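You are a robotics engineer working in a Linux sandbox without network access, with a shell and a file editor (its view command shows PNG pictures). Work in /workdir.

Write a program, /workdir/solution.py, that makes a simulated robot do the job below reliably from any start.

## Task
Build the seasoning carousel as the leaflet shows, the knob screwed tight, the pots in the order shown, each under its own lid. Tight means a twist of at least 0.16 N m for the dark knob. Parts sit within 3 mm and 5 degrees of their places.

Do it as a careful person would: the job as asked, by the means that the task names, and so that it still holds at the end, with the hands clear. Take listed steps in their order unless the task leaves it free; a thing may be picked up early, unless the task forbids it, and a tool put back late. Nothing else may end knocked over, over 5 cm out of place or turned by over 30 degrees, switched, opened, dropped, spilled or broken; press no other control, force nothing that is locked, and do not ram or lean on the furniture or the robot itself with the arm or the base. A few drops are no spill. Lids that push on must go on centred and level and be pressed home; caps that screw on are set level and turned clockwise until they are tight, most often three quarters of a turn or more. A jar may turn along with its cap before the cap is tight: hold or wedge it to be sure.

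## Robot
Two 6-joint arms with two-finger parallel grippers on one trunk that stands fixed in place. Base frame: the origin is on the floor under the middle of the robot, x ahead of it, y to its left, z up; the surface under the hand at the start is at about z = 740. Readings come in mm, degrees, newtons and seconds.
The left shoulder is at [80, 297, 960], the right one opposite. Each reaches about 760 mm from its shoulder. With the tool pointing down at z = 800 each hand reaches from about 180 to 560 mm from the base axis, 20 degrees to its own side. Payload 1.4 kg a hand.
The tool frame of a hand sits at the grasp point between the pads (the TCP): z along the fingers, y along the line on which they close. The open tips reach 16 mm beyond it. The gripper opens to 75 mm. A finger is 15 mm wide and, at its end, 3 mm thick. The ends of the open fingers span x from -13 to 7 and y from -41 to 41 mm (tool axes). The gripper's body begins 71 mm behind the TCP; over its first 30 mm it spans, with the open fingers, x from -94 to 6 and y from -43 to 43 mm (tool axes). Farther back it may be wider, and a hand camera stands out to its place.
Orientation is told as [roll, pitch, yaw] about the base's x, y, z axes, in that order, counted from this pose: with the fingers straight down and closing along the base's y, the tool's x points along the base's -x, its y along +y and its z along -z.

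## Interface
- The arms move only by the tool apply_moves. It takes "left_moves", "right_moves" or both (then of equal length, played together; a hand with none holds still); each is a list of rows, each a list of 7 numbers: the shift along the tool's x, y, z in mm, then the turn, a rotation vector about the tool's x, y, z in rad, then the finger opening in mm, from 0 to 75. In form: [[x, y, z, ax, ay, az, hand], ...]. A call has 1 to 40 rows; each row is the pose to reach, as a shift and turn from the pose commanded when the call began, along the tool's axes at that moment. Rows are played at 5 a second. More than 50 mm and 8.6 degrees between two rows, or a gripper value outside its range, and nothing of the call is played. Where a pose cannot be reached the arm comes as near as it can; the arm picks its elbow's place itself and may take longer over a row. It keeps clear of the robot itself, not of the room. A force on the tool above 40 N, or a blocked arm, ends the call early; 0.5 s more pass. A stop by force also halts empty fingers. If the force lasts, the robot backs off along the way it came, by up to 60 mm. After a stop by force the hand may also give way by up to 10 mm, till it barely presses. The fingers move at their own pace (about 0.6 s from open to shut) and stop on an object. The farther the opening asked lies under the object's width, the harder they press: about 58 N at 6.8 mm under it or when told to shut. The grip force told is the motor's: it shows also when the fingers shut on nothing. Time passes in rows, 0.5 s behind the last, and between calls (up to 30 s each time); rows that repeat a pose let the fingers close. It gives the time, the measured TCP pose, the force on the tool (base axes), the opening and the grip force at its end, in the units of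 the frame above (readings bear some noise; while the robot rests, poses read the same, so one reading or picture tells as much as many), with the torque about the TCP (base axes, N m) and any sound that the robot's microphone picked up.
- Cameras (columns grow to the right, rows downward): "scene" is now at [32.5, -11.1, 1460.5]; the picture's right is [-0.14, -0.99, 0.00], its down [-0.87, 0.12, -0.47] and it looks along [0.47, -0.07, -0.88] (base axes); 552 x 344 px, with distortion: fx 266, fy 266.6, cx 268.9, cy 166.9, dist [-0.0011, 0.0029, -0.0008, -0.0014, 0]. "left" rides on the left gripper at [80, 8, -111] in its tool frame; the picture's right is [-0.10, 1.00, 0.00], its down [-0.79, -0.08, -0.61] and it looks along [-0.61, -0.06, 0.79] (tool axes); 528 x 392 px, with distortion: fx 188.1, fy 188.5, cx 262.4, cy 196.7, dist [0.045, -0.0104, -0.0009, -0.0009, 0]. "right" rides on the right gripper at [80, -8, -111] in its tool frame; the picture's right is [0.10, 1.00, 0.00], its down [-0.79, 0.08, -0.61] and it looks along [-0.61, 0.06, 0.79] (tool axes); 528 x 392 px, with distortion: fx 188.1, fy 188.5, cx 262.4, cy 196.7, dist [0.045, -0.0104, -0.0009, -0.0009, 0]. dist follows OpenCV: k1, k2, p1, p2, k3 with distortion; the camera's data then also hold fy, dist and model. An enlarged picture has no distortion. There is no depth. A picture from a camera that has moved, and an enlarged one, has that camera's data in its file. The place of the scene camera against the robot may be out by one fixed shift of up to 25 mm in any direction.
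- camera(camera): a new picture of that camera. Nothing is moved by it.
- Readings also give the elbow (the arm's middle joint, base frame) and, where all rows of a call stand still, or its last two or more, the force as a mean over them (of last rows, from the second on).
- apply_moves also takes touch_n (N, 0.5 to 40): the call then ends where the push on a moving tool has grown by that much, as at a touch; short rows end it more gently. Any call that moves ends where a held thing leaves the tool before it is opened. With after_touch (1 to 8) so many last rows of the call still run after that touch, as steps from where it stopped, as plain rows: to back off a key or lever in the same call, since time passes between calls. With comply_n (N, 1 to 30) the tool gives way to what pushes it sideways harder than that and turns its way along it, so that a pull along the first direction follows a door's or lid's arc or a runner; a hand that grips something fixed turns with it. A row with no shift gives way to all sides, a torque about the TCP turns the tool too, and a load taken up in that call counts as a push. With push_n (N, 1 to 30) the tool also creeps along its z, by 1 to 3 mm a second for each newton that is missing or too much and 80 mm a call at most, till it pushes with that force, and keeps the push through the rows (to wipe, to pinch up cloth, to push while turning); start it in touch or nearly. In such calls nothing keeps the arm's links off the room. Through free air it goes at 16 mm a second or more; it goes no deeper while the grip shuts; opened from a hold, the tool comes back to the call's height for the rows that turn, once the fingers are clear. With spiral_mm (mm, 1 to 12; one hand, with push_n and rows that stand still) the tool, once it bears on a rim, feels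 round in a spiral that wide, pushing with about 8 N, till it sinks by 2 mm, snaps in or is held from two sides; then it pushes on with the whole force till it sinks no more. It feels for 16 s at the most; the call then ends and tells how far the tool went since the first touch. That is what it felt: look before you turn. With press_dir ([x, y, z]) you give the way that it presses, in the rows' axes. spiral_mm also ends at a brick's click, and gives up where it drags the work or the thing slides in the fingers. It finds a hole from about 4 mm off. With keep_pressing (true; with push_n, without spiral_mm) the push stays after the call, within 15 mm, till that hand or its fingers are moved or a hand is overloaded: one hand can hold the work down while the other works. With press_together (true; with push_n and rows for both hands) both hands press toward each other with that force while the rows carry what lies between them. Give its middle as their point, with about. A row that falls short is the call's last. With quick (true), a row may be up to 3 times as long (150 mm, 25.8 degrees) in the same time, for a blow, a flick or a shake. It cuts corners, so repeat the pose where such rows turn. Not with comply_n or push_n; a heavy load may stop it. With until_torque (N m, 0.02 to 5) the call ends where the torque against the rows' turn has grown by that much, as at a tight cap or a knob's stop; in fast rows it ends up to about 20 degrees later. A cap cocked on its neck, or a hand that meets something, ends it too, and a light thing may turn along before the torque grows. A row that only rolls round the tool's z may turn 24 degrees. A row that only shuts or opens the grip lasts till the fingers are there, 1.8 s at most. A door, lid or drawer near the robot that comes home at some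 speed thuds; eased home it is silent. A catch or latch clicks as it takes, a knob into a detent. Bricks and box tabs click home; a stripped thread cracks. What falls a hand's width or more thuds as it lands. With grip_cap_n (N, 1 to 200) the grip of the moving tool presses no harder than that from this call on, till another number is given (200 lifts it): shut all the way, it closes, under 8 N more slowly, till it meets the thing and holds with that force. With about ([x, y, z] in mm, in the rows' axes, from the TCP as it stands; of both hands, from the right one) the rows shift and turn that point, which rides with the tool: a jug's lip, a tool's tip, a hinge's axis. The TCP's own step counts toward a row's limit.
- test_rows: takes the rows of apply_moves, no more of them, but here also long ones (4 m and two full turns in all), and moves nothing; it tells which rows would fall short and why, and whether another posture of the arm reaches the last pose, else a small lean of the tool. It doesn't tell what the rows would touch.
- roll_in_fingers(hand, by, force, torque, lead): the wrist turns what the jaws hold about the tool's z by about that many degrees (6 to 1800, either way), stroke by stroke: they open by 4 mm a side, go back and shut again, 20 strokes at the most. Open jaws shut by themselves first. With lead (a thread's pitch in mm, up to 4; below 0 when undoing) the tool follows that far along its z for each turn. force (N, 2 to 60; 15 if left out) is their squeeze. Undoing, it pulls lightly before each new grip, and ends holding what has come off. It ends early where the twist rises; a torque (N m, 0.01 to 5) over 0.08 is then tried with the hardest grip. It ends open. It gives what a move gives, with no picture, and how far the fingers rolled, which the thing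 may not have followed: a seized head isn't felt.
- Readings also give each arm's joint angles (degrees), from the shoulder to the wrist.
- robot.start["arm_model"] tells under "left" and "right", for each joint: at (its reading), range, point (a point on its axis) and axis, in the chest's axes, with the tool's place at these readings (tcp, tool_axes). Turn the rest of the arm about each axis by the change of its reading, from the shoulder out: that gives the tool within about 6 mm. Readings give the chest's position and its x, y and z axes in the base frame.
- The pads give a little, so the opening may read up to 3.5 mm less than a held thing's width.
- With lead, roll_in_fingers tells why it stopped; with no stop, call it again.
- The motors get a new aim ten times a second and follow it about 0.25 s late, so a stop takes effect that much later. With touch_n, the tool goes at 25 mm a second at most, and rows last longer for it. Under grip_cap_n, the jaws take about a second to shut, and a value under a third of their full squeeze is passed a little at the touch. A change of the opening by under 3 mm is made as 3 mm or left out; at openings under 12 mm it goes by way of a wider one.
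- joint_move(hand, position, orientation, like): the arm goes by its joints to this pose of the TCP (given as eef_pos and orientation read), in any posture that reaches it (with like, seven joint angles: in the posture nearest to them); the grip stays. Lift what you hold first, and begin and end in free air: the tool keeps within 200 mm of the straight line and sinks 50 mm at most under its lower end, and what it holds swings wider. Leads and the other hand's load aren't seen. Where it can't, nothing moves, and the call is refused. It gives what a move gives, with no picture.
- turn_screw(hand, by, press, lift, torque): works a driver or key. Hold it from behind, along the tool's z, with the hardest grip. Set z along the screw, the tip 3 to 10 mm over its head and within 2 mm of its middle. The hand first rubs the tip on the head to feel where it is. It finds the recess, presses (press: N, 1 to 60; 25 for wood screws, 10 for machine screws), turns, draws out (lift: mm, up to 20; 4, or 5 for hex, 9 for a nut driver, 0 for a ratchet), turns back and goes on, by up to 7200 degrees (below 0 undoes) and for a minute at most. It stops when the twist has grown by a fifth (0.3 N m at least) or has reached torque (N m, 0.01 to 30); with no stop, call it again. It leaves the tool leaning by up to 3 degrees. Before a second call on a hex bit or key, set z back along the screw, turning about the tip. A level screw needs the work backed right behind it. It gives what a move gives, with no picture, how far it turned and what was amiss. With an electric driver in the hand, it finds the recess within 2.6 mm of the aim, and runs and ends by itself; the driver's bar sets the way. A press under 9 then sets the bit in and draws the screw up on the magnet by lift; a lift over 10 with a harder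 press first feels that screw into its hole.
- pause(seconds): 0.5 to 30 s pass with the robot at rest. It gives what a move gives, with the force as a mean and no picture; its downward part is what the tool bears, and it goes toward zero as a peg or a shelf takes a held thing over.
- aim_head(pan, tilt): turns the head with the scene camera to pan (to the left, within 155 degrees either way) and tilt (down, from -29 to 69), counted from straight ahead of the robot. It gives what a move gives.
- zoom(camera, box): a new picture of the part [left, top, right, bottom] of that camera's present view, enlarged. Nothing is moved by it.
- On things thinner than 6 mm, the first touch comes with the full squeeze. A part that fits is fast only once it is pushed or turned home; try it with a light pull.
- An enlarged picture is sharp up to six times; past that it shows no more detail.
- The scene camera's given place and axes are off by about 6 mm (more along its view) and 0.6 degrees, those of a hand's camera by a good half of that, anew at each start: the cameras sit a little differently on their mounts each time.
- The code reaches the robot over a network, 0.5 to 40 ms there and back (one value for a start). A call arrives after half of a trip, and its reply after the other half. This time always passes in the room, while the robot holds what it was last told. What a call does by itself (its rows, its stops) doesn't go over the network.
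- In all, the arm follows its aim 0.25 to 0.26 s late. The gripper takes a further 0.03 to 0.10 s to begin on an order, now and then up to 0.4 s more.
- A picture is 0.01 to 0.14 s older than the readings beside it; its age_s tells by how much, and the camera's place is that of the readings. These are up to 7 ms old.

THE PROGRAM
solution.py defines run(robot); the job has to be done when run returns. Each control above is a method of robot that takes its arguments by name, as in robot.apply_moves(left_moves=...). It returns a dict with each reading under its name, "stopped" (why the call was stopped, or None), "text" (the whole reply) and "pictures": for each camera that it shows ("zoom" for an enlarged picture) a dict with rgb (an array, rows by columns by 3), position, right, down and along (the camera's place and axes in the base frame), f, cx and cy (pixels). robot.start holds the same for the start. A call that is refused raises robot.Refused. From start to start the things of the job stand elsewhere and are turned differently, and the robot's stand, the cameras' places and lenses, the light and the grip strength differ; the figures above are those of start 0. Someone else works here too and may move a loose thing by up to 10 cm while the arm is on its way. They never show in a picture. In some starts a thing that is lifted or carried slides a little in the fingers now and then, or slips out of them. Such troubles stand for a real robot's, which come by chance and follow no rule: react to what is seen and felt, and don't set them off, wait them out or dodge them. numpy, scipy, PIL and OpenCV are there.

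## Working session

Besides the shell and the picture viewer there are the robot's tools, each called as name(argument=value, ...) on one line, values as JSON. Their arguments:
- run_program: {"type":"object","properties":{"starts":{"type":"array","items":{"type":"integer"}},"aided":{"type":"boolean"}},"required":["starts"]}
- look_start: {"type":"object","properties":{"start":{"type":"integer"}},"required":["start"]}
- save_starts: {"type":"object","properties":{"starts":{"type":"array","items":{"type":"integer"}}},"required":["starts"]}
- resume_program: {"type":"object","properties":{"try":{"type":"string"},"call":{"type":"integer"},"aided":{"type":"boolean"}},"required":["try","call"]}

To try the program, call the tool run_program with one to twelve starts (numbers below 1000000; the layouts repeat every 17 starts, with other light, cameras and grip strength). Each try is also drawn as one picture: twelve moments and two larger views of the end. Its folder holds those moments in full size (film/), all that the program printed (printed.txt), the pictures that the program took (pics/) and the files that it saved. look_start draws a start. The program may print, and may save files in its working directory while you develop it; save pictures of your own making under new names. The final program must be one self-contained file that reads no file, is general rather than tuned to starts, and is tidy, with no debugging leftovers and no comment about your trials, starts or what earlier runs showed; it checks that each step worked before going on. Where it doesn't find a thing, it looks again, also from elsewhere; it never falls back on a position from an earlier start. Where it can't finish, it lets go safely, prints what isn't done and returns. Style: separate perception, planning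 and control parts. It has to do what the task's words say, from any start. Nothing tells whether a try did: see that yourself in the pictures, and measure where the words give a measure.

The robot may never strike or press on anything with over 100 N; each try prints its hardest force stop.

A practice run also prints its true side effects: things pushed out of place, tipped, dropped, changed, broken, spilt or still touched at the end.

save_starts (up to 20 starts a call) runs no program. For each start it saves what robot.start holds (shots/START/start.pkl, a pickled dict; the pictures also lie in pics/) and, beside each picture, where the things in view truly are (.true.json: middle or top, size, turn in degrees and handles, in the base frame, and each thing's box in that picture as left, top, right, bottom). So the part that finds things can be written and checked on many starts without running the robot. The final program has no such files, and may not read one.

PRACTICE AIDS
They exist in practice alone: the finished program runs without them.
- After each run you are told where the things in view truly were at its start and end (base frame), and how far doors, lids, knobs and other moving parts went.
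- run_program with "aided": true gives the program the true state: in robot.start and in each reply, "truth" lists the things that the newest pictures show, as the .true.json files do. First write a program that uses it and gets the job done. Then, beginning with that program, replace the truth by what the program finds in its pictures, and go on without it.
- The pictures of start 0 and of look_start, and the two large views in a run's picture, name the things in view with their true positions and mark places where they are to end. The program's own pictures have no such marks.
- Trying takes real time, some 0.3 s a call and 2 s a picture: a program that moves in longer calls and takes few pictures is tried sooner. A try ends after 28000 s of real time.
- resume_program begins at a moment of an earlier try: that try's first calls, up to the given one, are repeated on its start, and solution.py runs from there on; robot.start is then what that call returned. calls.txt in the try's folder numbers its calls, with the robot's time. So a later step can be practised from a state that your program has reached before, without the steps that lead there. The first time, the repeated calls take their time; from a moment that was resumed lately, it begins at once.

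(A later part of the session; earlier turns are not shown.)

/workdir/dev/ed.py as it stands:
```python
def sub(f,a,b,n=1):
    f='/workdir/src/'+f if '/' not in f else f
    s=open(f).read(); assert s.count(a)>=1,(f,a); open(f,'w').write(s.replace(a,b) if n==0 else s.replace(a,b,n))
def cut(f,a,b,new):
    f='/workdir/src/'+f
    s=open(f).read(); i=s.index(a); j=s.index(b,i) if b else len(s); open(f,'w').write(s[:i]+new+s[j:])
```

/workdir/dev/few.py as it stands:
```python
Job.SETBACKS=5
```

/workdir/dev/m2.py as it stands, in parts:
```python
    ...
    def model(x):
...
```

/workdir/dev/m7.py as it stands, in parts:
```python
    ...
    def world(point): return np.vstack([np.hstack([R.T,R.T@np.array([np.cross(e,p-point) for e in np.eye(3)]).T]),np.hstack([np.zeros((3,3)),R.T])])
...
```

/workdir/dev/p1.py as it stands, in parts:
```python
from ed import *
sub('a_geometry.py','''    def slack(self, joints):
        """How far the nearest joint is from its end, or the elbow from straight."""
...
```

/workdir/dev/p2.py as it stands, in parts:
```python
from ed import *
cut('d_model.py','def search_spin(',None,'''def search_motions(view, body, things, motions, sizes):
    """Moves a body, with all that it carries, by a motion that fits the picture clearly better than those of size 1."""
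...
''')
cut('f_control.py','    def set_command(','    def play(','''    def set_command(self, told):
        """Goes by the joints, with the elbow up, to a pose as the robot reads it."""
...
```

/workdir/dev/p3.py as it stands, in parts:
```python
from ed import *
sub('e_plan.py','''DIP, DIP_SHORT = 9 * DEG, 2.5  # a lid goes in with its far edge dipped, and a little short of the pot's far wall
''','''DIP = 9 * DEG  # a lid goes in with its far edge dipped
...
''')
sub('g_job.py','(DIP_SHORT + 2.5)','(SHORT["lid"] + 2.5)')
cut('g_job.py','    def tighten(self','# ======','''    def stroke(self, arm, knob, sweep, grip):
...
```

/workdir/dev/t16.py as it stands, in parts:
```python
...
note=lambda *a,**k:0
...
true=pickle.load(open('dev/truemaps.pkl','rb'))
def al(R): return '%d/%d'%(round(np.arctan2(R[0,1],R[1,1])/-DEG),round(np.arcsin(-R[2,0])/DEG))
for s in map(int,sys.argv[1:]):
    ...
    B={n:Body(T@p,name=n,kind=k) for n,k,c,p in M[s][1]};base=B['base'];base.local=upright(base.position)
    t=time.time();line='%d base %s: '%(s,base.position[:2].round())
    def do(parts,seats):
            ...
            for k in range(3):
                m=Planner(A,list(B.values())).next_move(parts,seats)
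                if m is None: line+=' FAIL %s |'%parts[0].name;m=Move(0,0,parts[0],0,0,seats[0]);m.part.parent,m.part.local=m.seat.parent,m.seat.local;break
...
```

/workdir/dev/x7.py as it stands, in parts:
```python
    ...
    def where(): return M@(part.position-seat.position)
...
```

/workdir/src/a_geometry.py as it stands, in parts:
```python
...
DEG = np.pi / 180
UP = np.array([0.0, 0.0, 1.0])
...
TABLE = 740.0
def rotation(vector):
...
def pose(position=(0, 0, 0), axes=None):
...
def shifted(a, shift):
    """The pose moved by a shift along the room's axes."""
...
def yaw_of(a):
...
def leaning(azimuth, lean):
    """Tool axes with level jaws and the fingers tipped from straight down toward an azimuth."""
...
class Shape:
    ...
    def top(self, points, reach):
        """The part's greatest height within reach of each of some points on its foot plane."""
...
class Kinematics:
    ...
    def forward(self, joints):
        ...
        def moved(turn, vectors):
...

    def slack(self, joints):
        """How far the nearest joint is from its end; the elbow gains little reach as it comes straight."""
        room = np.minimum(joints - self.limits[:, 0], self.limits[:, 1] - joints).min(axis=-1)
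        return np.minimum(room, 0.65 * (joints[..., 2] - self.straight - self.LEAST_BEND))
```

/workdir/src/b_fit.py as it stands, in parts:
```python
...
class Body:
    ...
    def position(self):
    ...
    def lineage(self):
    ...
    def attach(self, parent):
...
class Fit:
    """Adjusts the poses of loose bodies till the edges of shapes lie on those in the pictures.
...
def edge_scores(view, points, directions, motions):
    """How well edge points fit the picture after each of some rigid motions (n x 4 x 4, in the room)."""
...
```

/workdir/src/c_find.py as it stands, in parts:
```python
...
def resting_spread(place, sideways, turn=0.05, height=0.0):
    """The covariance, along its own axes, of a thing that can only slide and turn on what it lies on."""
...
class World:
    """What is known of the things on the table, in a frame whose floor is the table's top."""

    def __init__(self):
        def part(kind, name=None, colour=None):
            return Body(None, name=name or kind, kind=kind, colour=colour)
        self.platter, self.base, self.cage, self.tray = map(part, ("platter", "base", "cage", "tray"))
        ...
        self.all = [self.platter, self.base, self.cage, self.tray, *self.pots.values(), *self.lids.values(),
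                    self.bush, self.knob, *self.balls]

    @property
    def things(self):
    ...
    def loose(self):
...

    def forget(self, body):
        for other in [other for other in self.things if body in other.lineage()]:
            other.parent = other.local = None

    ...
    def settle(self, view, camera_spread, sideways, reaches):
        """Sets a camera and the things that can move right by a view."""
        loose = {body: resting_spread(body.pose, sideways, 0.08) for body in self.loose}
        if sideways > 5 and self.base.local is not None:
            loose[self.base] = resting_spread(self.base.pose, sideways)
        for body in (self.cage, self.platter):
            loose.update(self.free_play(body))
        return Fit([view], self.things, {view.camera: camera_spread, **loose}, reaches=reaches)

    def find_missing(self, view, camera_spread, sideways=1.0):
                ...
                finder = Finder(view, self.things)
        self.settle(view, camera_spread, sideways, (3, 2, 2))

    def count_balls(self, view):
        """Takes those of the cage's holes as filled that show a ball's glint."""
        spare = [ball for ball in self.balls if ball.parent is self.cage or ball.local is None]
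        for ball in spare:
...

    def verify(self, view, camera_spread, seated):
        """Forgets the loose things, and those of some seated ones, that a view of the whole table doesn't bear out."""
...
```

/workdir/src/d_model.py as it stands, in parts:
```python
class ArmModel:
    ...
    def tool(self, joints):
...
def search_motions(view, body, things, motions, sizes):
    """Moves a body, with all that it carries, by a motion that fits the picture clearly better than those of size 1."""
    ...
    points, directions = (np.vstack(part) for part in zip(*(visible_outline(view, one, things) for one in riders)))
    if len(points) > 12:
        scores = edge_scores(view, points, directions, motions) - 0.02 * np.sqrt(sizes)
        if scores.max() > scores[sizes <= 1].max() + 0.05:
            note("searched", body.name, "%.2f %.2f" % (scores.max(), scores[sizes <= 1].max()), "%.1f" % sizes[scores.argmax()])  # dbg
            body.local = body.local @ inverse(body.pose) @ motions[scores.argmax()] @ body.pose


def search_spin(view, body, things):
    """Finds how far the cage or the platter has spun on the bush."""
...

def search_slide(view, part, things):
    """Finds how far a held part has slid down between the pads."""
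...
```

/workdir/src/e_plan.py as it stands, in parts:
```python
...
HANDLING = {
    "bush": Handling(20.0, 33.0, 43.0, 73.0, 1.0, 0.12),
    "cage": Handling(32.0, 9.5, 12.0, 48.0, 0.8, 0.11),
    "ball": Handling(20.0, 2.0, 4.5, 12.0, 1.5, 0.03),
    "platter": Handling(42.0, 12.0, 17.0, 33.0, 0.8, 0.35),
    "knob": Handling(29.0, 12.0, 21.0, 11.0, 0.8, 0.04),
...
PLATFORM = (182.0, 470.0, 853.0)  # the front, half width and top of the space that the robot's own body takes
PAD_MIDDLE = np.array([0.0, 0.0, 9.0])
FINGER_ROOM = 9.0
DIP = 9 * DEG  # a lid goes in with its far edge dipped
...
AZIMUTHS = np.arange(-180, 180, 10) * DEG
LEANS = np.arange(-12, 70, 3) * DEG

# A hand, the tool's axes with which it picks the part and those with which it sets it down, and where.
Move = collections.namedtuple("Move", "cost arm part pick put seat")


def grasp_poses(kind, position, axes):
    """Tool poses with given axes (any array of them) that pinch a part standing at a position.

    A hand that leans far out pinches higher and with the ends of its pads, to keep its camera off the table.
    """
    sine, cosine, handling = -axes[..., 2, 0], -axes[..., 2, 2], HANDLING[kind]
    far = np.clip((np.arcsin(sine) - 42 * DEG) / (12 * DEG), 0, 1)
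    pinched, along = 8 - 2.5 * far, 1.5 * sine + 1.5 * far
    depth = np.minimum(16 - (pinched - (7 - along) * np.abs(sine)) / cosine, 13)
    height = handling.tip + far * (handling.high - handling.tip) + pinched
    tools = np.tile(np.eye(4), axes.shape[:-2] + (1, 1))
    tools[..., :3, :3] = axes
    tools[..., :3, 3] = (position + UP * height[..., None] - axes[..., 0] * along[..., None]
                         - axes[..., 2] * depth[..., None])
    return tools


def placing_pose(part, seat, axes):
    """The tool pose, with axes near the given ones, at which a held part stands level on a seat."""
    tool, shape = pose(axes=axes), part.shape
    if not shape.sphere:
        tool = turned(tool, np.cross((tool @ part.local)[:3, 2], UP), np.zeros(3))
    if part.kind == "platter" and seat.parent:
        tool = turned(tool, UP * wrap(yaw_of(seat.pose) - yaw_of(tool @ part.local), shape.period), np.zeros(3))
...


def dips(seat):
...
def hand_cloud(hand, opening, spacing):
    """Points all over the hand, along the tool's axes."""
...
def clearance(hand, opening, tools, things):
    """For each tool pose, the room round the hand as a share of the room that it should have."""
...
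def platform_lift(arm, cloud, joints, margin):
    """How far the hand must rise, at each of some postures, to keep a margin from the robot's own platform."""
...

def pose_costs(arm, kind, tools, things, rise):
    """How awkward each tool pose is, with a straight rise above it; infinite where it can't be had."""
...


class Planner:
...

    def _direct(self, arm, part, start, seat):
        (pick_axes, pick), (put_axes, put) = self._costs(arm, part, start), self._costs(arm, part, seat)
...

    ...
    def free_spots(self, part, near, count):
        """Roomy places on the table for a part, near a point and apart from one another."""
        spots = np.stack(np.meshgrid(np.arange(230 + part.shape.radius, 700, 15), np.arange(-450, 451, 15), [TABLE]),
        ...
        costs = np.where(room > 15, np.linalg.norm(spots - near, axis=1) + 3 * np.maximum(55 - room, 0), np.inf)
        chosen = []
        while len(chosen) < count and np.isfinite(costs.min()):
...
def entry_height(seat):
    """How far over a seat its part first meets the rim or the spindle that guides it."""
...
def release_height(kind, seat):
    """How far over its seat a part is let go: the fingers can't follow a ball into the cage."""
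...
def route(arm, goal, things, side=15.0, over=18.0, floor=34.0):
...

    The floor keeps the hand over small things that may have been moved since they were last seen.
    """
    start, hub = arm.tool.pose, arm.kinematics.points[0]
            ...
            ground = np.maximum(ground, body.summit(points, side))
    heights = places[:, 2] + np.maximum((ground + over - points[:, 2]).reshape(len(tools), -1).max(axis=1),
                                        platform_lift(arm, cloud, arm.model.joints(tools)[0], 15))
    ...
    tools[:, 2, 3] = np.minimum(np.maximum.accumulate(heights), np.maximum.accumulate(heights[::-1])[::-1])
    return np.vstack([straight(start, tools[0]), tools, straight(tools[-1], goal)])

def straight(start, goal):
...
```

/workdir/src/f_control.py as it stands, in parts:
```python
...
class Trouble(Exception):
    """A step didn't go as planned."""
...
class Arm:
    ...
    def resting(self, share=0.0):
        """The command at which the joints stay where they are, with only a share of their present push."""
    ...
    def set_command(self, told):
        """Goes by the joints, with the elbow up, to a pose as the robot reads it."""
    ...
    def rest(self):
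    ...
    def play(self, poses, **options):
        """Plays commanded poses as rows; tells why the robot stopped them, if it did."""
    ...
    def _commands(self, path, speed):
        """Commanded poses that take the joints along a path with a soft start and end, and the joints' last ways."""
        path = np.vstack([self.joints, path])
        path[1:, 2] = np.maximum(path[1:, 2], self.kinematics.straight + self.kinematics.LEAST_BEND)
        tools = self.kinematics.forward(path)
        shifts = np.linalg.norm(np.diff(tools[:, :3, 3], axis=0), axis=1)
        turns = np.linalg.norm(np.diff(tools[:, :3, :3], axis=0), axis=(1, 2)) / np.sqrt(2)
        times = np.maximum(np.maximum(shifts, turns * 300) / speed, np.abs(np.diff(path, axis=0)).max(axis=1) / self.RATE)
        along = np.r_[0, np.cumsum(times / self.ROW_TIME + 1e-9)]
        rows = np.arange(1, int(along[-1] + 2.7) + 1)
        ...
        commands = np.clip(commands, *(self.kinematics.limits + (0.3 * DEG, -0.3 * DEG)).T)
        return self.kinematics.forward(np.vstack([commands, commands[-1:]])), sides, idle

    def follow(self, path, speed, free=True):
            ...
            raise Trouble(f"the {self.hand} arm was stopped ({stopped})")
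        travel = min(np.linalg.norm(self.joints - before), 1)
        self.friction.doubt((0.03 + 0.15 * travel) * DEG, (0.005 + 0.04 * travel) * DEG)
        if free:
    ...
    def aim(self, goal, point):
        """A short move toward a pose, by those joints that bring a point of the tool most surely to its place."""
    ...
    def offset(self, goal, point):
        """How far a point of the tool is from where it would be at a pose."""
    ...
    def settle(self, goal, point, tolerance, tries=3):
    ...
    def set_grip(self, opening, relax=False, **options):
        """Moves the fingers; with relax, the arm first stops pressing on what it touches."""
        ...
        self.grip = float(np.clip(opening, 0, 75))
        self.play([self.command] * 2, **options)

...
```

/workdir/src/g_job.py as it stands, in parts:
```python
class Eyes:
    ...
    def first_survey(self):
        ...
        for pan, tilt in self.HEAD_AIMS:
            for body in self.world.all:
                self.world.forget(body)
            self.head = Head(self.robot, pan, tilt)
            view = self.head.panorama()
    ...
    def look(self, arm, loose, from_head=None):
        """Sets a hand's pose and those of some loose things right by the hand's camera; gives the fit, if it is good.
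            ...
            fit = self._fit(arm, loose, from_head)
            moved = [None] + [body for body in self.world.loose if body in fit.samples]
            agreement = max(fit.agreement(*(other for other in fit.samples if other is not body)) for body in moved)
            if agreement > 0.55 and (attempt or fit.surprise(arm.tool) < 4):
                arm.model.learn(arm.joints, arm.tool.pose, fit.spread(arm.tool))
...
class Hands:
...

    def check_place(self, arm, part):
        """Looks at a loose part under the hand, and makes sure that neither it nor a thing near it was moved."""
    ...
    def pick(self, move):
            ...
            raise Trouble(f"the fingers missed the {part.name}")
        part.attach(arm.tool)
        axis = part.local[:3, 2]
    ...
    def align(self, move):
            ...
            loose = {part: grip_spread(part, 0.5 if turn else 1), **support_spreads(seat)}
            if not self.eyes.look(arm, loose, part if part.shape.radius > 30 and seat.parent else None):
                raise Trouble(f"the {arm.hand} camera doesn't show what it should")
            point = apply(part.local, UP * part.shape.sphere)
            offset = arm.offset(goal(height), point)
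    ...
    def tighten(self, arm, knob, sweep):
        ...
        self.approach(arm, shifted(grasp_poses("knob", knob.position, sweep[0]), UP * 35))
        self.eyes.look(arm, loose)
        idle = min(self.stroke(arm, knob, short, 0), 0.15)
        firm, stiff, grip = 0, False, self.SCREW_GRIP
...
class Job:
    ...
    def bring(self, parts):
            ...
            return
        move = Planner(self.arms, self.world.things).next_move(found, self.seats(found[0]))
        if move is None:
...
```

```bash
cd /workdir; grep -v '^#' runs/026_start58/log.txt | sed -n '14,62p' | cut -c1-230; cat dev/x8.py | head -60
```

```text
  47   94.9 look 0.84 861 |  1.85 [ 0.12  1.88  0.11 -0.13 -0.18 -0.14] | bush 0.83 [-1.65  0.79  0.34 -0.21  0.1   0.16]
  47   94.9 align 24 [-0.09 -0.17 -0.46] tilt 0.4
  51   99.2 look 0.85 859 |  0.76 [ 0.26  0.47  0.17 -0.01 -0.03 -0.09] | bush 0.85 [-0.57 -0.06 -0.03 -0.02  0.02  0.09]
  51   99.2 align 5 [ 1.09  0.52 -0.57] tilt 0.1
  55  103.0 look 0.85 866 |  0.64 [-0.11  0.37  0.15 -0.03 -0.04 -0.03] | bush 0.85 [-0.34  0.21  0.    0.03  0.02  0.04]
  55  103.0 align 5 [ 0.53  0.75 -1.17] tilt 0.1
  56  104.8 lower to 66.0: 66.7 [0.85 0.27] [-0.5, -0.2, 1.7]
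  57  106.4 lower to 48.0: 48.5 [-0.65  1.19] [0.1, 0.5, 1.8]
  58  107.9 lower to 30.0: 30.6 [-0.61  0.92] [0.2, 0.4, 1.6]
  59  109.5 lower to 12.0: 12.6 [-0.79  0.29] [0.2, 0.5, 1.4]
  60  110.8 lower to -2.0: -0.3 [-0.87  1.16] [2.9, 0.5, 3.7]
  65  114.2 look 0.87 1315 |  1.94 [-0.22 -0.98  1.47 -0.08  0.09  0.11] | bush 0.88 [-0.31  0.03  0.13 -0.13  0.04  0.  ]
  65  114.2 seated bush [-0.09  0.44  0.15] tilt 0.1
  76  119.0 loose
  76  119.0 verify bush 71 0.96 True yellow 0.86 0.54
  76  119.0 survey, lost [] missing []
  76  119.0 MOVE cage left cost 3.1 -20/54 -40/54 [701.73  88.87 740.  ] -> [ 510.69 -198.65  756.76]
  78  128.8 look 0.19 75 |  1.50 [-2.31 -0.84 -0.72  0.15 -0.2  -0.1 ] | cage 0.16 [ 0.46 -1.96 -0.    0.   -0.    2.67]
  80  130.2 look 0.83 323 |  3.80 [ 3.75  0.67 -7.65 -0.1  -0.23  0.1 ] | cage 0.86 [ 0.66  0.21  0.   -0.   -0.   -0.09]
  84  134.6 look 0.72 260 |  2.77 [ 1.76 -1.64 -1.97  0.19  0.14  0.1 ] | cage 0.77 [ 1.03 -3.91 -0.   -0.    0.   -0.34]
  90  143.4 grasp off [-1.12 -0.53  1.27]
  91  144.6 width 23.0 0.1
  92  145.7 TROUBLE the fingers missed the cage
 103  151.8 loose
 103  151.8 survey, lost [] missing []
 103  151.8 MOVE cage left cost 8.3 -20/57 -30/57 [705.36  85.31 740.  ] -> [ 510.69 -198.65  756.76]
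 105  160.5 look 0.18 66 |  0.91 [-0.39  0.77 -0.69 -0.07 -0.06 -0.03] | cage 0.21 [ 1.27 -1.02 -0.    0.    0.   -1.67]
 107  161.9 look 0.77 284 |  1.25 [ 0.43  0.76 -1.33 -0.07 -0.04 -0.  ] | cage 0.78 [ 0.64  0.15  0.   -0.   -0.   -0.38]
 109  163.5 look 0.73 269 |  1.11 [ 0.25 -0.25 -0.87  0.03 -0.01  0.04] | cage 0.73 [ 0.12 -0.2  -0.   -0.   -0.    0.42]
 114  170.4 grasp off [ 1.34 -0.23 -0.26]
 115  172.1 width 30.2 59.3
 118  176.2 look 0.73 771 |  6.17 [ 0.15  3.7   5.15 -0.81  0.17  0.54] | cage 0.66 [ 7.3  -4.38 -4.29  0.53 -0.71  1.51]
 121  177.9 look 0.72 766 |  6.26 [ 0.14  3.51  5.44 -0.77  0.18  0.55] | cage 0.66 [ 7.28 -4.68 -4.45  0.53 -0.69  0.76]
 121  177.9 align 24 [ 32.51  77.31 -33.73] tilt 12.2
 126  186.4 look 0.45 450 |  4.44 [-0.09 -0.93  1.32 -0.42  0.25  0.25] | cage 0.63 [ 0.12 -1.43 -0.75  0.46 -0.25  0.27]
 129  188.1 look 0.45 452 |  4.57 [-0.5  -0.55  2.15 -0.35  0.27  0.31] | cage 0.64 [ 1.01 -2.09 -0.85  0.49 -0.25  0.52]
 132  190.0 look 0.52 522 |  1.81 [ 5.12 13.68 -0.99 -4.42  0.61 -2.41] | cage 0.67 [10.79 10.9  -3.9   0.77 -0.04  5.4 ]
 132  190.0 align 13 [26.67 79.24 -8.93] tilt 9.8
 137  197.8 look 0.41 426 |  3.70 [ 0.51 -1.43 -3.07  0.36 -0.05  0.22] | cage 0.59 [-2.76  1.72  1.22 -0.01 -0.04 -0.27]
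 140  199.6 look 0.43 443 |  4.22 [-0.07 -1.57 -3.07  0.44 -0.07  0.37] | cage 0.60 [-2.72  1.39  1.71 -0.   -0.14 -0.21]
 143  201.4 look 0.48 476 |  2.02 [-4.08 -3.91  0.96  0.59 -1.23  1.83] | cage 0.66 [-1.43 -4.81  3.08 -0.36 -1.66 -1.24]
 144  203.4 TROUBLE the left camera doesn't show what it should
 146  211.0 look 0.64 152 |  0.38 [ 0.16 -0.56 -0.38  0.05  0.    0.01] | cage 0.65 [-0.65  0.14  0.13 -0.05 -0.02  2.04]
 146  211.0 align 24 [ 11.77 -19.44  10.72] tilt 2.4
 150  215.6 look 0.71 165 |  0.55 [ 0.39 -0.16 -0.17  0.02 -0.04  0.02] | cage 0.71 [-0.25  0.12 -0.2  -0.08 -0.06  0.38]
 150  215.6 align 13 [ 1.34 -4.14 -0.03] tilt 0.4
 152  218.6 lower to -2.0: 1.9 [ 4.94 -0.86] [-3.0, 0.3, 2.0]
 156  221.9 look 0.73 203 |  2.13 [ 1.2   2.02  0.48 -0.26 -0.05 -0.02] | cage 0.73 [ 1.12 -5.54  0.   -0.    0.   -2.73]
 167  226.3 loose red lid 0.00 knob 0.00 ball 6 0.62
def xb(self):
    move=self.move; arm,part=move.arm,move.part
    def rep(tag,want):
        q=np.radians(arm.reply['left_joint angles'])[arm.kinematics.used]
        o=arm.offset(arm.model.tool(want),PAD_MIDDLE)
        note(tag,'q',q[1:4]/DEG,'lead',arm.lead[1:4]/DEG,'off r,z %.1f %.1f'%(o@out,o[2]),'F',arm.reply['left_force'])
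    base=arm.tool.pose
    out=unit((base[:3,3]-arm.kinematics.points[0])*(1,1,0))
    for r,z in [(0,25),(3,22),(-10,25)]:
        want=arm.model.joints(shifted(base,out*r+UP*z))[0]
        poses,sides,idle=arm._commands(want,60)
        arm.play(list(poses)+[poses[-1]]*4);rep('move',want)
        for k in range(4): arm.play([arm.command]*2);rep('  still',want)
        for k in range(6): arm.set_grip((23,50)[k%2]);rep('  grip',want)
        for k in range(4): arm.play([shifted(arm.command,UP*.02)]*2);rep('  tiny',want)
Job.build=xb
```

```bash
cd /workdir; python dev/sum.py 020 023 026 | cut -c1-170 | grep -v 'lower to' | grep -v "knob z" | head -120
```

```text
== 020_start34  779 1185.3 Gave up: the red lid isn't to be seen. Not done: red lid, green lid, yellow lid, blue lid. | calls 779 pics 272 cpu 193
    655 1019.2 stopped stopped in row 23 (right hand): the arm was blocked; the commanded pose is now the measured one time_s: 1019.2 < green lid left
    656 1020.2 TROUBLE the right arm was stopped (stopped in row 23 (right hand): the arm was blocked; the commanded pose is now the measured one) < green lid left
    669 1023.4 survey, lost ['red lid'] missing ['red lid']
    699 1060.8 survey, lost ['red lid'] missing ['red lid']
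    711 1090.3 stopped stopped in row 10 (right hand): the arm was blocked; the commanded pose is now the measured one time_s: 1090.3 < green lid left
    712 1091.3 TROUBLE the right arm was stopped (stopped in row 10 (right hand): the arm was blocked; the commanded pose is now the measured one) < green lid left
    723 1095.2 survey, lost ['red lid'] missing ['red lid']
    751 1139.6 survey, lost ['red lid'] missing ['red lid']
    779 1185.3 survey, lost ['red lid'] missing ['red lid']
    779 1185.3 TROUBLE the red lid isn't to be seen < green lid left
== 020_start35 1489 2050.5 Gave up: the green lid isn't to be seen. Not done: green lid, red lid, blue lid, yellow lid. | calls 1489 pics 469 cpu 303
     14    5.1 survey, missing ['ball 8'] 
     71  114.6 survey, lost ['ball 8'] missing []
    503  825.9 stopped stopped in row 16 (left hand): the held thing left the tool; the commanded pose is now the measured one time_s: 825.9 < knob left
    504  826.6 TROUBLE the left arm was stopped (stopped in row 16 (left hand): the held thing left the tool; the commanded pose is now the measured one) < knob left
    768 1164.8 TROUBLE the green lid doesn't go in < green lid right
    902 1325.9 TROUBLE the green lid doesn't go in < green lid right
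   1038 1488.5 TROUBLE the green lid doesn't go in < green lid right
   1176 1653.6 TROUBLE the green lid doesn't go in < green lid right
   1314 1822.7 TROUBLE the green lid doesn't go in < green lid right
   1400 1931.5 TROUBLE the green lid isn't home < green lid right
   1422 1957.3 TROUBLE the fingers missed the green lid < green lid left
   1433 1962.9 survey, lost ['green lid'] missing ['green lid']
   1461 2006.3 survey, lost ['green lid'] missing ['green lid']
   1489 2050.5 survey, lost ['green lid'] missing ['green lid']
   1489 2050.5 TROUBLE the green lid isn't to be seen < green lid left
== 020_start36  225  286.0  2, ball 3, ball 4, ball 5, ball 6, ball 7, ball 8, platter, knob, green pot, red pot, blue pot, yellow pot, green lid, red lid, blue lid, yell
     69  119.2 TROUBLE the left camera doesn't show what it should < cage left
     82  133.2 TROUBLE the left camera doesn't show what it should < cage left
     95  146.9 TROUBLE the left camera doesn't show what it should < cage left
    108  159.9 TROUBLE the left camera doesn't show what it should < cage left
    121  174.0 TROUBLE the left camera doesn't show what it should < cage left
    134  188.1 TROUBLE the left camera doesn't show what it should < cage left
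    147  202.4 TROUBLE the left camera doesn't show what it should < cage left
    160  216.1 TROUBLE the left camera doesn't show what it should < cage left
    173  229.6 TROUBLE the left camera doesn't show what it should < cage left
    186  243.7 TROUBLE the left camera doesn't show what it should < cage left
    199  258.1 TROUBLE the left camera doesn't show what it should < cage left
    212  272.2 TROUBLE the left camera doesn't show what it should < cage left
    225  286.0 TROUBLE the left camera doesn't show what it should < cage left
== 020_start37  936 1378.9 Gave up: the right camera doesn't show what it should. Not done: green lid, red lid, blue lid, yellow lid. | calls 940 pics 347 cpu 246
    265  398.2 TROUBLE the left camera doesn't show what it should < ball 8 left
    276  403.8 survey, lost ['platter'] missing []
    328  488.9 TROUBLE the right camera doesn't show what it should < platter right
    658 1021.9 TROUBLE the right camera doesn't show what it should < green lid right
    674 1035.3 survey, lost ['green lid'] missing []
    686 1057.9 TROUBLE the right camera doesn't show what it should < green lid right
    702 1071.5 survey, lost ['green lid'] missing []
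    713 1092.7 TROUBLE the right camera doesn't show what it should < green lid right
    729 1106.3 survey, lost ['green lid'] missing []
    739 1126.6 TROUBLE the right camera doesn't show what it should < green lid right
    755 1140.1 survey, lost ['green lid'] missing []
    767 1162.0 TROUBLE the right camera doesn't show what it should < green lid right
    783 1174.7 survey, lost ['green lid'] missing []
    796 1198.8 TROUBLE the right camera doesn't show what it should < green lid right
    812 1212.2 survey, lost ['green lid'] missing []
    823 1232.2 TROUBLE the right camera doesn't show what it should < green lid right
    839 1246.8 survey, lost ['green lid'] missing []
    850 1267.8 TROUBLE the right camera doesn't show what it should < green lid right
    866 1281.4 survey, lost ['green lid'] missing []
    878 1303.6 TROUBLE the right camera doesn't show what it should < green lid right
    894 1316.5 survey, lost ['green lid'] missing []
    907 1340.5 TROUBLE the right camera doesn't show what it should < green lid right
    923 1353.8 survey, lost ['green lid'] missing []
    934 1373.4 TROUBLE the right camera doesn't show what it should < green lid right
== 020_start38 1053 1496.1 Gave up: the left camera doesn't show what it should. Not done: green lid, red lid, blue lid, yellow lid. | calls 1054 pics 382 cpu 234
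    385  521.1 TROUBLE the knob doesn't go in < knob left
    721 1088.3 TROUBLE the left camera doesn't show what it should < green lid left
    737 1100.7 survey, lost ['green lid'] missing []
    749 1121.6 TROUBLE the left camera doesn't show what it should < green lid left
    765 1134.7 survey, lost ['green lid'] missing []
    776 1155.3 TROUBLE the left camera doesn't show what it should < green lid left
    792 1168.6 survey, lost ['green lid'] missing []
    802 1187.2 TROUBLE the left camera doesn't show what it should < green lid left
    818 1200.2 survey, lost ['green lid'] missing []
    831 1224.4 TROUBLE the left camera doesn't show what it should < green lid left
    847 1237.4 survey, lost ['green lid'] missing []
    860 1261.5 TROUBLE the left camera doesn't show what it should < green lid left
    890 1298.0 TROUBLE the left camera doesn't show what it should < green lid left
    906 1311.4 survey, lost ['green lid'] missing []
    919 1334.5 TROUBLE the left camera doesn't show what it should < green lid left
    950 1370.1 TROUBLE the left camera doesn't show what it should < green lid left
    985 1412.4 TROUBLE the left camera doesn't show what it should < green lid left
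   1017 1451.3 TROUBLE the left camera doesn't show what it should < green lid left
   1045 1484.2 TROUBLE the left camera doesn't show what it should < green lid left
== 020_start39  942 1387.4 Gave up: the right camera doesn't show what it should. Not done: red lid, blue lid, yellow lid. | calls 946 pics 362 cpu 254
    221  331.6 TROUBLE the green pot isn't where it was < ball 8 left
    232  336.5 survey, lost ['green pot'] missing []
    310  449.4 TROUBLE the right camera doesn't show what it should < platter right
    670 1036.4 TROUBLE the right camera doesn't show what it should < red lid right
    686 1050.2 survey, lost ['red lid'] missing []
    696 1071.6 TROUBLE the right camera doesn't show what it should < red lid right
    712 1085.2 survey, lost ['red lid'] missing []
    722 1106.3 TROUBLE the right camera doesn't show what it should < red lid right
    738 1119.8 survey, lost ['red lid'] missing []
    747 1138.5 TROUBLE the right camera doesn't show what it should < red lid right
    763 1151.2 survey, lost ['red lid'] missing []
    772 1170.2 TROUBLE the right camera doesn't show what it should < red lid right
    788 1183.6 survey, lost ['red lid'] missing []
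    799 1204.5 TROUBLE the right camera doesn't show what it should < red lid right
    827 1239.2 TROUBLE the right camera doesn't show what it should < red lid right
    843 1252.5 survey, lost ['red lid'] missing []
    856 1277.7 TROUBLE the right camera doesn't show what it should < red lid right
    872 1290.9 survey, lost ['red lid'] missing []
    882 1311.6 TROUBLE the right camera doesn't show what it should < red lid right
    913 1347.8 TROUBLE the right camera doesn't show what it should < red lid right
    929 1359.9 survey, lost ['red lid'] missing []
    940 1381.9 TROUBLE the right camera doesn't show what it should < red lid right
== 023_start40  748 1168.3 The carousel is built. | calls 748 pics 233 cpu 147
    233  364.0 MOVE ball 6 left cost 9.5 -20/54 -50/15 [735.63 104.43 740.  ] -> [300.  15. 740.]
    377  540.7 TROUBLE the knob doesn't go in < knob right
== 023_start41  596 1047.3 t the tool; the commanded pose is now the measured one). Not done: green pot, red pot, blue pot, yellow pot, green lid, red lid, blue lid, yell
    308  441.0 TROUBLE the platter isn't where it was < platter right
    319  445.6 survey, lost ['platter'] missing []
    495  826.4 stopped stopped in row 15 (right hand): the held thing left the tool; the commanded pose is now the measured one time_s: 826.4 < knob right
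    496  827.6 TROUBLE the right arm was stopped (stopped in row 15 (right hand): the held thing left the tool; the commanded pose is now the measured on < knob right
    520  877.6 stopped stopped in row 20 (right hand): the held thing left the tool; the commanded pose is now the measured one time_s: 877.6 < knob right
    521  878.4 TROUBLE the right arm was stopped (stopped in row 20 (right hand): the held thing left the tool; the commanded pose is now the measured on < knob right
    558  962.9 stopped stopped in row 20 (right hand): the held thing left the tool; the commanded pose is now the measured one time_s: 962.9 < knob right
```

```bash
cd /workdir/dev; cp -r ../src ../src_bak_1600; cat > p4.py <<'E'
from ed import *
# ---- control: near-straight elbow
sub('a_geometry.py','''    def slack(self, joints):''','''    def bend(self, joints):
        return joints[..., 2] - self.straight

    def slack(self, joints):''')
sub('a_geometry.py','0.65 * (joints[..., 2] - self.straight - self.LEAST_BEND))','0.65 * (self.bend(joints) - self.LEAST_BEND))')
sub('f_control.py','''        """Commanded poses that take the joints along a path with a soft start and end, and the joints' last ways."""
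''','''        """Commanded poses that take the joints along a path with a soft start and end, and the joints' last ways.

        An elbow that is nearly straight is moved slowly and given time to come to rest.
        """
''')
sub('f_control.py','''        times = np.maximum(np.maximum(shifts, turns * 300) / speed, np.abs(np.diff(path, axis=0)).max(axis=1) / self.RATE)
''','''        swings, bends = np.abs(np.diff(path, axis=0)), self.kinematics.bend(path)
        elbow_rates = np.maximum(np.minimum(bends[1:], bends[:-1]) - 10 * DEG, 8 * DEG)
        times = np.max([shifts / speed, turns * 300 / speed, swings.max(axis=1) / self.RATE,
                        swings[:, 2] / elbow_rates], axis=0)
''')
sub('f_control.py','''        return self.kinematics.forward(np.vstack([commands, commands[-1:]])), sides, idle
''','''        waits = 4 if bends[-1] < 40 * DEG else 1
        return self.kinematics.forward(np.vstack([commands] + [commands[-1]] * waits)), sides, idle
''')
sub('f_control.py','''        travel = min(np.linalg.norm(self.joints - before), 1)
''','''        if free and np.linalg.norm(self.offset(self.model.tool(np.atleast_2d(path)[-1]), PAD_MIDDLE)) > 40:
            self.set_command(self.resting())
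            raise Trouble(f"the {self.hand} arm was held up on its way")
        travel = min(np.linalg.norm(self.joints - before), 1)
''')
# ---- planner
cut('e_plan.py','def grasp_poses','def placing_pose','''def grasp_poses(kind, position, axes):
    """Tool poses with given axes (any array of them) that pinch a part standing at a position.

    A hand that leans far out pinches higher and with the ends of its pads, to keep its camera off the table.
    """
    sine, slope, cosine = -axes[..., 2, 0], np.abs(axes[..., 2, 1]), -axes[..., 2, 2]
    handling, far = HANDLING[kind], np.clip((np.arcsin(np.hypot(sine, slope)) - 42 * DEG) / (12 * DEG), 0, 1)
    pinched, along = 8 - 2.5 * far, 1.5 * sine + 1.5 * far
    depth = np.minimum(16 - (pinched - (7 - along) * np.abs(sine) - slope * handling.width / 2) / cosine, 13)
    height = handling.tip + far * (handling.high - handling.tip) + pinched
    tools = np.tile(np.eye(4), axes.shape[:-2] + (1, 1))
    tools[..., :3, :3] = axes
    tools[..., :3, 3] = (position + UP * height[..., None] - axes[..., 0] * along[..., None]
                         - axes[..., 2] * depth[..., None])
    return tools


def opening_for(kind, axes):
    """How wide the jaws open to take a part: less if they slope, as one finger then comes near the table."""
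    return round(HANDLING[kind].width + 2 * FINGER_ROOM * (1 - np.abs(axes[..., 2, 1]).max()))


''')
cut('e_plan.py','def pose_costs','    def _direct','''def pose_costs(arm, kind, tools, things, rise, care):
    """How awkward each tool pose is, with a straight rise above it; infinite where it can't be had.

    Care weighs the want of precision in an arm that is stretched out.
    """
    joints, slack = arm.model.joints(tools)
    above = tools.copy()
    above[..., 2, 3] += rise
    slack = np.minimum(slack, arm.model.joints(above)[1] + 3 * DEG)
    able = slack > 3 * DEG
    opening, room = opening_for(kind, tools), np.zeros(able.shape)
    near = able & (tools[..., 0, 3] < PLATFORM[0] + 220)
    cramped = np.zeros(able.shape)
    for margin in (4, 10, 18):
        cramped[near] += platform_lift(arm, hand_cloud(arm.hand, opening, 14.0), joints[near], margin) > 0
    able &= cramped < 3
    room[able] = clearance(arm.hand, opening, tools[able], things)
    lean, stretch = np.arcsin(-tools[..., 2, 0]), np.maximum(3 - arm.kinematics.bend(joints) / (15 * DEG), 0)
    costs = (4 * np.maximum(1 - slack / (25 * DEG), 0) ** 2 + 12 * (1 - room) ** 2 + cramped ** 2 + care * stretch ** 2
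             + ((lean - 15 * DEG) / (45 * DEG)) ** 2 + 0.3 * (joints[..., 5] / (90 * DEG)) ** 2)
    return np.where(able & (room > 0.15), costs, np.inf)


class Planner:
    """Chooses among hands, grasps and stops on the way, for the things as they stand now."""

    AXES = np.array([[leaning(azimuth, lean) for lean in LEANS] for azimuth in AZIMUTHS])
    # A ball may also be taken with the hand rolled, which lifts the camera off the table and reaches farther.
    ROLLED = np.concatenate([AXES[:, LEANS > 52 * DEG] @ rotation(UP * roll * DEG) for roll in (-36, -28, 28, 36)], 1)
    RELAY = 3.0

    def __init__(self, arms, world):
        self.arms, self.things, self.ground, self.tables = arms, world.things, world.ground, {}

    def _pick_costs(self, arm, part):
        def costs_of(axes):
            return pose_costs(arm, part.kind, grasp_poses(part.kind, part.position, axes), self.things, 50.0, 0.3)
        costs = costs_of(self.AXES)
        if part.shape.sphere and costs.min() > self.RELAY:
            return np.hstack([self.AXES, self.ROLLED]), np.hstack([costs, costs_of(self.ROLLED)])
        return self.AXES, costs

    def _put_costs(self, arm, part, seat):
        axes, things = self.AXES, [body for body in self.things if body is not part] + [seat]
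        if part.kind == "platter":
            axes = rotation(UP * (yaw_of(seat.pose) - yaw_of(part.pose))) @ axes
        tools = grasp_poses(part.kind, seat.position + UP * release_height(part.kind, seat), axes)
        costs = pose_costs(arm, part.kind, tools, things, 50 + entry_height(seat), 2.5 if seat.parent else 0.3)
        if dips(seat):
            steps = round(DIP / (LEANS[1] - LEANS[0]))
            costs = np.maximum(costs, np.pad(costs, ((0, 0), (steps, 0)), constant_values=np.inf)[:, :-steps])
        return axes, costs

    def _costs(self, arm, part, spot):
        """The tool's axes and their costs, by azimuth and lean, for holding a part where it is or on a seat."""
        if (arm, spot) not in self.tables:
            self.tables[arm, spot] = self._pick_costs(arm, part) if spot is part else self._put_costs(arm, part, spot)
        return self.tables[arm, spot]

''')
cut('e_plan.py','''        """Roomy places on the table''','''        chosen = []''','''        """Roomy places for a part where the table is known to be, near a point and apart from one another."""
        spots = np.array([(x, y, TABLE) for x in np.arange(230 + part.shape.radius, 700, 15) for y in range(-600, 601, 15)
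                          if cv2.pointPolygonTest(self.ground, (float(x), y), False) > 0])
        room = np.min([np.linalg.norm(spots[:, :2] - body.position[:2], axis=1) - body.shape.radius
                       for body in self.things if body is not part], axis=0) - part.shape.radius
        costs = np.where(room > 15, np.linalg.norm(spots - near, axis=1) + 3 * np.maximum(55 - room, 0), np.inf)
''')
cut('e_plan.py','''    heights = places[:, 2] + np.maximum((ground''','''    return np.vstack([straight(start''','''    lifts = (ground + over - points[:, 2]).reshape(len(tools), -1).max(axis=1)
    least = places[:, 2] + np.maximum(lifts, platform_lift(arm, cloud, arm.model.joints(tools)[0], 15))
    along = np.r_[0, np.cumsum(np.linalg.norm(np.diff(places[:, :2], axis=0), axis=1) + 1.0)]
    apart = np.abs(along[:, None] - along)
    heights = (least - 1.2 * apart).max(axis=1)
    tools[:, 2, 3] = np.maximum(heights, (places[:, 2] + lifts - 0.15 * apart).max(axis=1))
    heights = np.where(arm.model.joints(tools)[1] > 2 * DEG, tools[:, 2, 3], heights)
    tools[:, 2, 3] = np.minimum(np.maximum.accumulate(heights), np.maximum.accumulate(heights[::-1])[::-1])
''')
sub('e_plan.py','''    The floor keeps the hand over small things that may have been moved since they were last seen.
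''','''    It rises early and sinks late where the arm's reach allows. The floor keeps the hand over small things
    that may have been moved since they were last seen.
''')
sub('g_job.py','Planner(self.arms, self.world.things)','Planner(self.arms, self.world)',0)
# ---- world
sub('c_find.py','''                    self.bush, self.knob, *self.balls]
''','''                    self.bush, self.knob, *self.balls]
        self.ground = np.zeros((0, 1, 2), np.float32)
''')
sub('c_find.py','''        self.settle(view, camera_spread, sideways, (3, 2, 2))

''','''        self.settle(view, camera_spread, sideways, (3, 2, 2))
        places = np.array([body.position[None, :2] for body in self.things], np.float32).reshape(-1, 1, 2)
        self.ground = cv2.convexHull(np.vstack([self.ground, places])) if len(places) else self.ground

''')
sub('c_find.py','''    """What is known of the things on the table, in a frame whose floor is the table's top."""
''','''    """What is known of the things on the table, in a frame whose floor is the table's top.

    Its ground is the outline of all the places where things were seen to lie.
    """
''')
sub('c_find.py','''    def forget(self, body):
        for other in [other for other in self.things if body in other.lineage()]:
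''','''    def stack(self, body):
        """A body and all that rides on it."""
        return [other for other in self.things if body in other.lineage()]

    def forget(self, body):
        for other in self.stack(body):
''')
sub('c_find.py','''        loose = {body: resting_spread(body.pose, sideways, 0.08) for body in self.loose}
        if sideways > 5 and self.base.local is not None:
            loose[self.base] = resting_spread(self.base.pose, sideways)
''','''        loose = {body: resting_spread(body.pose, sideways, 0.08) for body in self.things if body.parent is None}
''')
sub('c_find.py','''    def verify(self, view, camera_spread, seated):''','''    def track_base(self, view):
        """Finds how far the base has slid, and the cage and the platter have spun on it."""
        for attempt in range(2):
            for body in (self.cage, self.platter):
                if body.parent is self.base:
                    search_spin(view, body, self.things)
            fit = Fit([view], self.stack(self.base), {self.base: resting_spread(self.base.pose, 1.5)}, self.things, (3, 2))
            note("base %.2f" % fit.agreement(), self.base.position, level=2)  # dbg
            if attempt or fit.agreement() > 0.7:
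                return
            search_shift(view, self.base, self.things)

    def verify(self, view, camera_spread, seated):''')
sub('c_find.py','''        for body in (self.cage, self.platter):
            if body.parent is self.base:
                search_spin(view, body, self.things)
        fit, palette''','''        self.track_base(view)
        fit, palette''')
sub('d_model.py','''    if len(points) > 12:
        scores = edge_scores(view, points, directions, motions) - 0.02 * np.sqrt(sizes)
''','''    if len(points) > 12:
        some = slice(None, None, len(points) * len(motions) // 3_000_000 + 1)
        scores = edge_scores(view, points[some], directions[some], motions) - 0.02 * np.sqrt(sizes)
''')
sub('d_model.py','''def search_slide(''','''def search_shift(view, body, things):
    """Finds how far a thing was pushed over the table."""
    steps = np.arange(-130.0, 131.0, 2.0)
    shifts = np.array(list(itertools.product(steps, steps, [0.0])))
    search_motions(view, body, things, np.array([pose(shift) for shift in shifts]), np.linalg.norm(shifts, axis=1) / 3)


def search_slide(''')
# ---- eyes, hands
sub('g_job.py','''            moved = [None] + [body for body in self.world.loose if body in fit.samples]
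            agreement = max(fit.agreement(*(other for other in fit.samples if other is not body)) for body in moved)
''','''            moved = [None] + [body for body in fit.samples if body.parent is None]
            agreement = max(fit.agreement(*(other for other in fit.samples if body not in other.lineage()))
                            for body in moved)
''')
sub('g_job.py','''            for body in self.world.all:
                self.world.forget(body)
''','''            self.world.clear()
''')
sub('c_find.py','''        self.ground = np.zeros((0, 1, 2), np.float32)
''','''        self.clear()

    def clear(self):
        self.ground = np.zeros((0, 1, 2), np.float32)
        for body in self.all:
            body.parent = body.local = None
''')
cut('g_job.py','''    def check_place(self''','''        part.attach(arm.tool)''','''    def watch(self, arm, loose, needed, from_head=None):
        """Looks with a hand's camera, and makes sure that a thing on the table still is where it was."""
        fit = self.eyes.look(arm, loose, from_head)
        if not fit:
            raise Trouble(f"the {arm.hand} camera doesn't show what it should")
        stack = self.world.stack(needed)
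        if stack and fit.agreement(*stack) < 0.35 - 0.2 * (needed in self.doubted):
            self.doubted.add(needed)
            raise Trouble(f"the {needed.name} isn't where it was")
        return fit

    def check_place(self, arm, part):
        """Looks at a loose part under the hand, and makes sure that neither it nor a thing near it was moved."""
        fit = self.watch(arm, {part: resting_spread(part.pose, 2.0)}, part)
        for body in fit.samples:
            near = np.linalg.norm(body.position - part.position) < body.shape.radius + 150
            if near and body.parent is None and body not in self.doubted \\
                    and fit.samples[body] > 12 and fit.agreement(*self.world.stack(body)) < 0.2:
                self.doubted.add(body)
                raise Trouble(f"the {body.name} isn't where it was")

    def pick(self, move):
        arm, part, handling = move.arm, move.part, HANDLING[move.part.kind]

        def grasp(height):
            return shifted(grasp_poses(part.kind, part.position, move.pick), UP * height)
        over, opening = part.shape.height - handling.tip, opening_for(part.kind, move.pick)
        arm.grip = opening
        self.approach(arm, grasp(over + 22))
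        for height in (over + 6, over / 2):
            self.check_place(arm, part)
            arm.aim(grasp(height), PAD_MIDDLE)
            arm.settle(grasp(height), PAD_MIDDLE, 2.5)
        for _ in range(3):
            arm.aim(grasp(0), PAD_MIDDLE)
            arm.settle(grasp(0), PAD_MIDDLE, 1.5)
            note("grasp off", arm.offset(grasp(0), PAD_MIDDLE))  # dbg
            arm.set_grip(handling.width - 9, grip_cap_n=200)
            note("width", arm.opening, arm.reply[arm.hand + "_finger_force"], arm.offset(grasp(0), PAD_MIDDLE))  # dbg
            if abs(arm.opening + 1.5 - handling.width) < 3.5 and np.linalg.norm(arm.offset(grasp(0), PAD_MIDDLE)) < 5:
                break
            arm.set_grip(opening, relax=True)
            self.check_place(arm, part)
        else:
            raise Trouble(f"the fingers missed the {part.name}")
''')
sub('g_job.py','''            if not self.eyes.look(arm, loose, part if part.shape.radius > 30 and seat.parent else None):
                raise Trouble(f"the {arm.hand} camera doesn't show what it should")
''','''            self.watch(arm, loose, seat.lineage()[-1], part if part.shape.radius > 30 and seat.parent else None)
''')
sub('g_job.py','''        self.eyes.look(arm, loose)
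        idle =''','''        self.watch(arm, loose, self.world.base)
        idle =''')
sub('g_job.py','''                self.eyes.look(arm, loose)
                stiff |=''','''                self.watch(arm, {**loose, **support_spreads(knob)}, self.world.base)
                stiff |=''')
sub('f_control.py','''        self.play([self.command] * 2, **options)''','''        self.play([self.command] * (5 if self.kinematics.bend(self.joints) < 40 * DEG else 2), **options)''')
sub('/workdir/dev/t16.py','Planner(A,list(B.values()))','Planner(A,W)')
sub('/workdir/dev/t16.py','    t=time.time();line','''    class W: things=list(B.values());ground=cv2.convexHull(np.array([b.position[:2] for b in B.values()],np.float32))
    t=time.time();line''')
sub('/workdir/dev/t16.py',"round(np.arcsin(-R[2,0])/DEG))","round(np.arccos(-R[2,2])/DEG))+('r%d'%(np.arctan2(R[2,1],-R[2,0])/DEG))*int(abs(R[2,1])>.1)")
E
python p4.py && cd .. && python build.py && (OMP_NUM_THREADS=1 python dev/t16.py 17 18 19 20 21 22 23 24 25 > /tmp/a.txt & OMP_NUM_THREADS=1 python dev/t16.py 33 26 27 28 29 30 31 32 > /tmp/b.txt; wait; cat /tmp/a.txt /tmp/b.txt)
```

```text
2237 linesTraceback (most recent call last):
Traceback (most recent call last):
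  File "/workdir/dev/t16.py", line 1, in <module>
    from tools import *
  File "/workdir/dev/tools.py", line 2, in <module>
    exec(''.join(open(f).read() for f in sorted(glob.glob('/workdir/src/*.py'))))
    ~~~~^^^^^^^^^^^^^^^^^^^^^^^^^^^^^^^^^^^^^^^^^^^^^^^^^^^^^^^^^^^^^^^^^^^^^^^^^
  File "<string>", line 1240, in <module>
  File "<string>", line 1245, in Planner
NameError: name 'AXES' is not defined
  File "/workdir/dev/t16.py", line 1, in <module>
    from tools import *
  File "/workdir/dev/tools.py", line 2, in <module>
    exec(''.join(open(f).read() for f in sorted(glob.glob('/workdir/src/*.py'))))
    ~~~~^^^^^^^^^^^^^^^^^^^^^^^^^^^^^^^^^^^^^^^^^^^^^^^^^^^^^^^^^^^^^^^^^^^^^^^^^
  File "<string>", line 1240, in <module>
  File "<string>", line 1245, in Planner
NameError: name 'AXES' is not defined
```

```bash
cd /workdir/dev; cat > p5.py <<'E'
from ed import *
cut('e_plan.py','    AXES = np.array','    RELAY = 3.0','')
sub('e_plan.py','''LEANS = np.arange(-12, 70, 3) * DEG
''','''LEANS = np.arange(-12, 70, 3) * DEG
AXES = np.array([[leaning(azimuth, lean) for lean in LEANS] for azimuth in AZIMUTHS])
# A ball may also be taken with the hand rolled, which lifts the camera off the table and reaches farther.
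ROLLED = np.hstack([AXES[:, LEANS > 52 * DEG] @ rotation(UP * roll * DEG) for roll in (-36, -28, 28, 36)])
''')
sub('e_plan.py','self.AXES','AXES',0)
sub('e_plan.py','self.ROLLED','ROLLED',0)
sub('g_job.py','''        if stack and fit.agreement(*stack) <''','''        note("watch", needed.name, "%.2f" % fit.agreement(*stack), level=2)  # dbg
        if stack and fit.agreement(*stack) <''')
E
python p5.py && cd .. && python build.py && (OMP_NUM_THREADS=1 python dev/t16.py 17 18 19 20 21 22 23 24 25 > /tmp/a.txt & OMP_NUM_THREADS=1 python dev/t16.py 33 26 27 28 29 30 31 32 > /tmp/b.txt; wait; cat /tmp/a.txt /tmp/b.txt)
```

```text
2238 lines
17 base [505.  50.]:  24s
18 base [505.  -0.]:  ball 6 l c3.3 0/51>-10/33 b24>46 | red lid l c2.7 -40/57>-20/57 b33>76 | 26s
19 base [555. -50.]:  platter r c3.3 30/57>29/57 b31>95 | 27s
20 base [ 505. -100.]:  ball 8 l c4.0 -20/51>-40/15 b39>96 R | 27s
21 base [505.  50.]:  25s
22 base [505.  -0.]:  24s
23 base [ 505. -200.]:  cage l c2.8 -30/54>-50/54 b33>47 | ball 2 l c6.5 -20/54>-50/54 b26>44 | 25s
24 base [ 505. -200.]:  green lid r c11.0 40/60>20/60 b31>108 | 29s
25 base [505.  -0.]:  28s
33 base [505. 200.]:  ball 8 l c8.4 -32/57r36>-20/18 b24>56 | red lid l c2.7 -30/57>-20/57 b34>105 | 24s
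26 base [505.   0.]:  24s
27 base [ 505. -200.]:  24s
28 base [505.  -0.]:  bush l c4.3 -30/66>-30/66 b29>107 | 24s
29 base [505.   0.]:  knob l c5.2 -50/57>-30/57 b19>99 | 30s
30 base [505. 200.]:  ball 8 l c3.2 100/0>-20/18 b74>56 | green lid r c3.2 10/18>40/18 b51>75 R | 29s
31 base [ 505. -100.]:  cage l c4.4 -40/54>-40/54 b22>77 | 21s
32 base [505. 100.]:  red lid l c4.3 -10/33>-30/33 b34>60 | 29s
```

```bash
cd /workdir; python build.py extra=dev/few.py
```

```text
2239 lines
```

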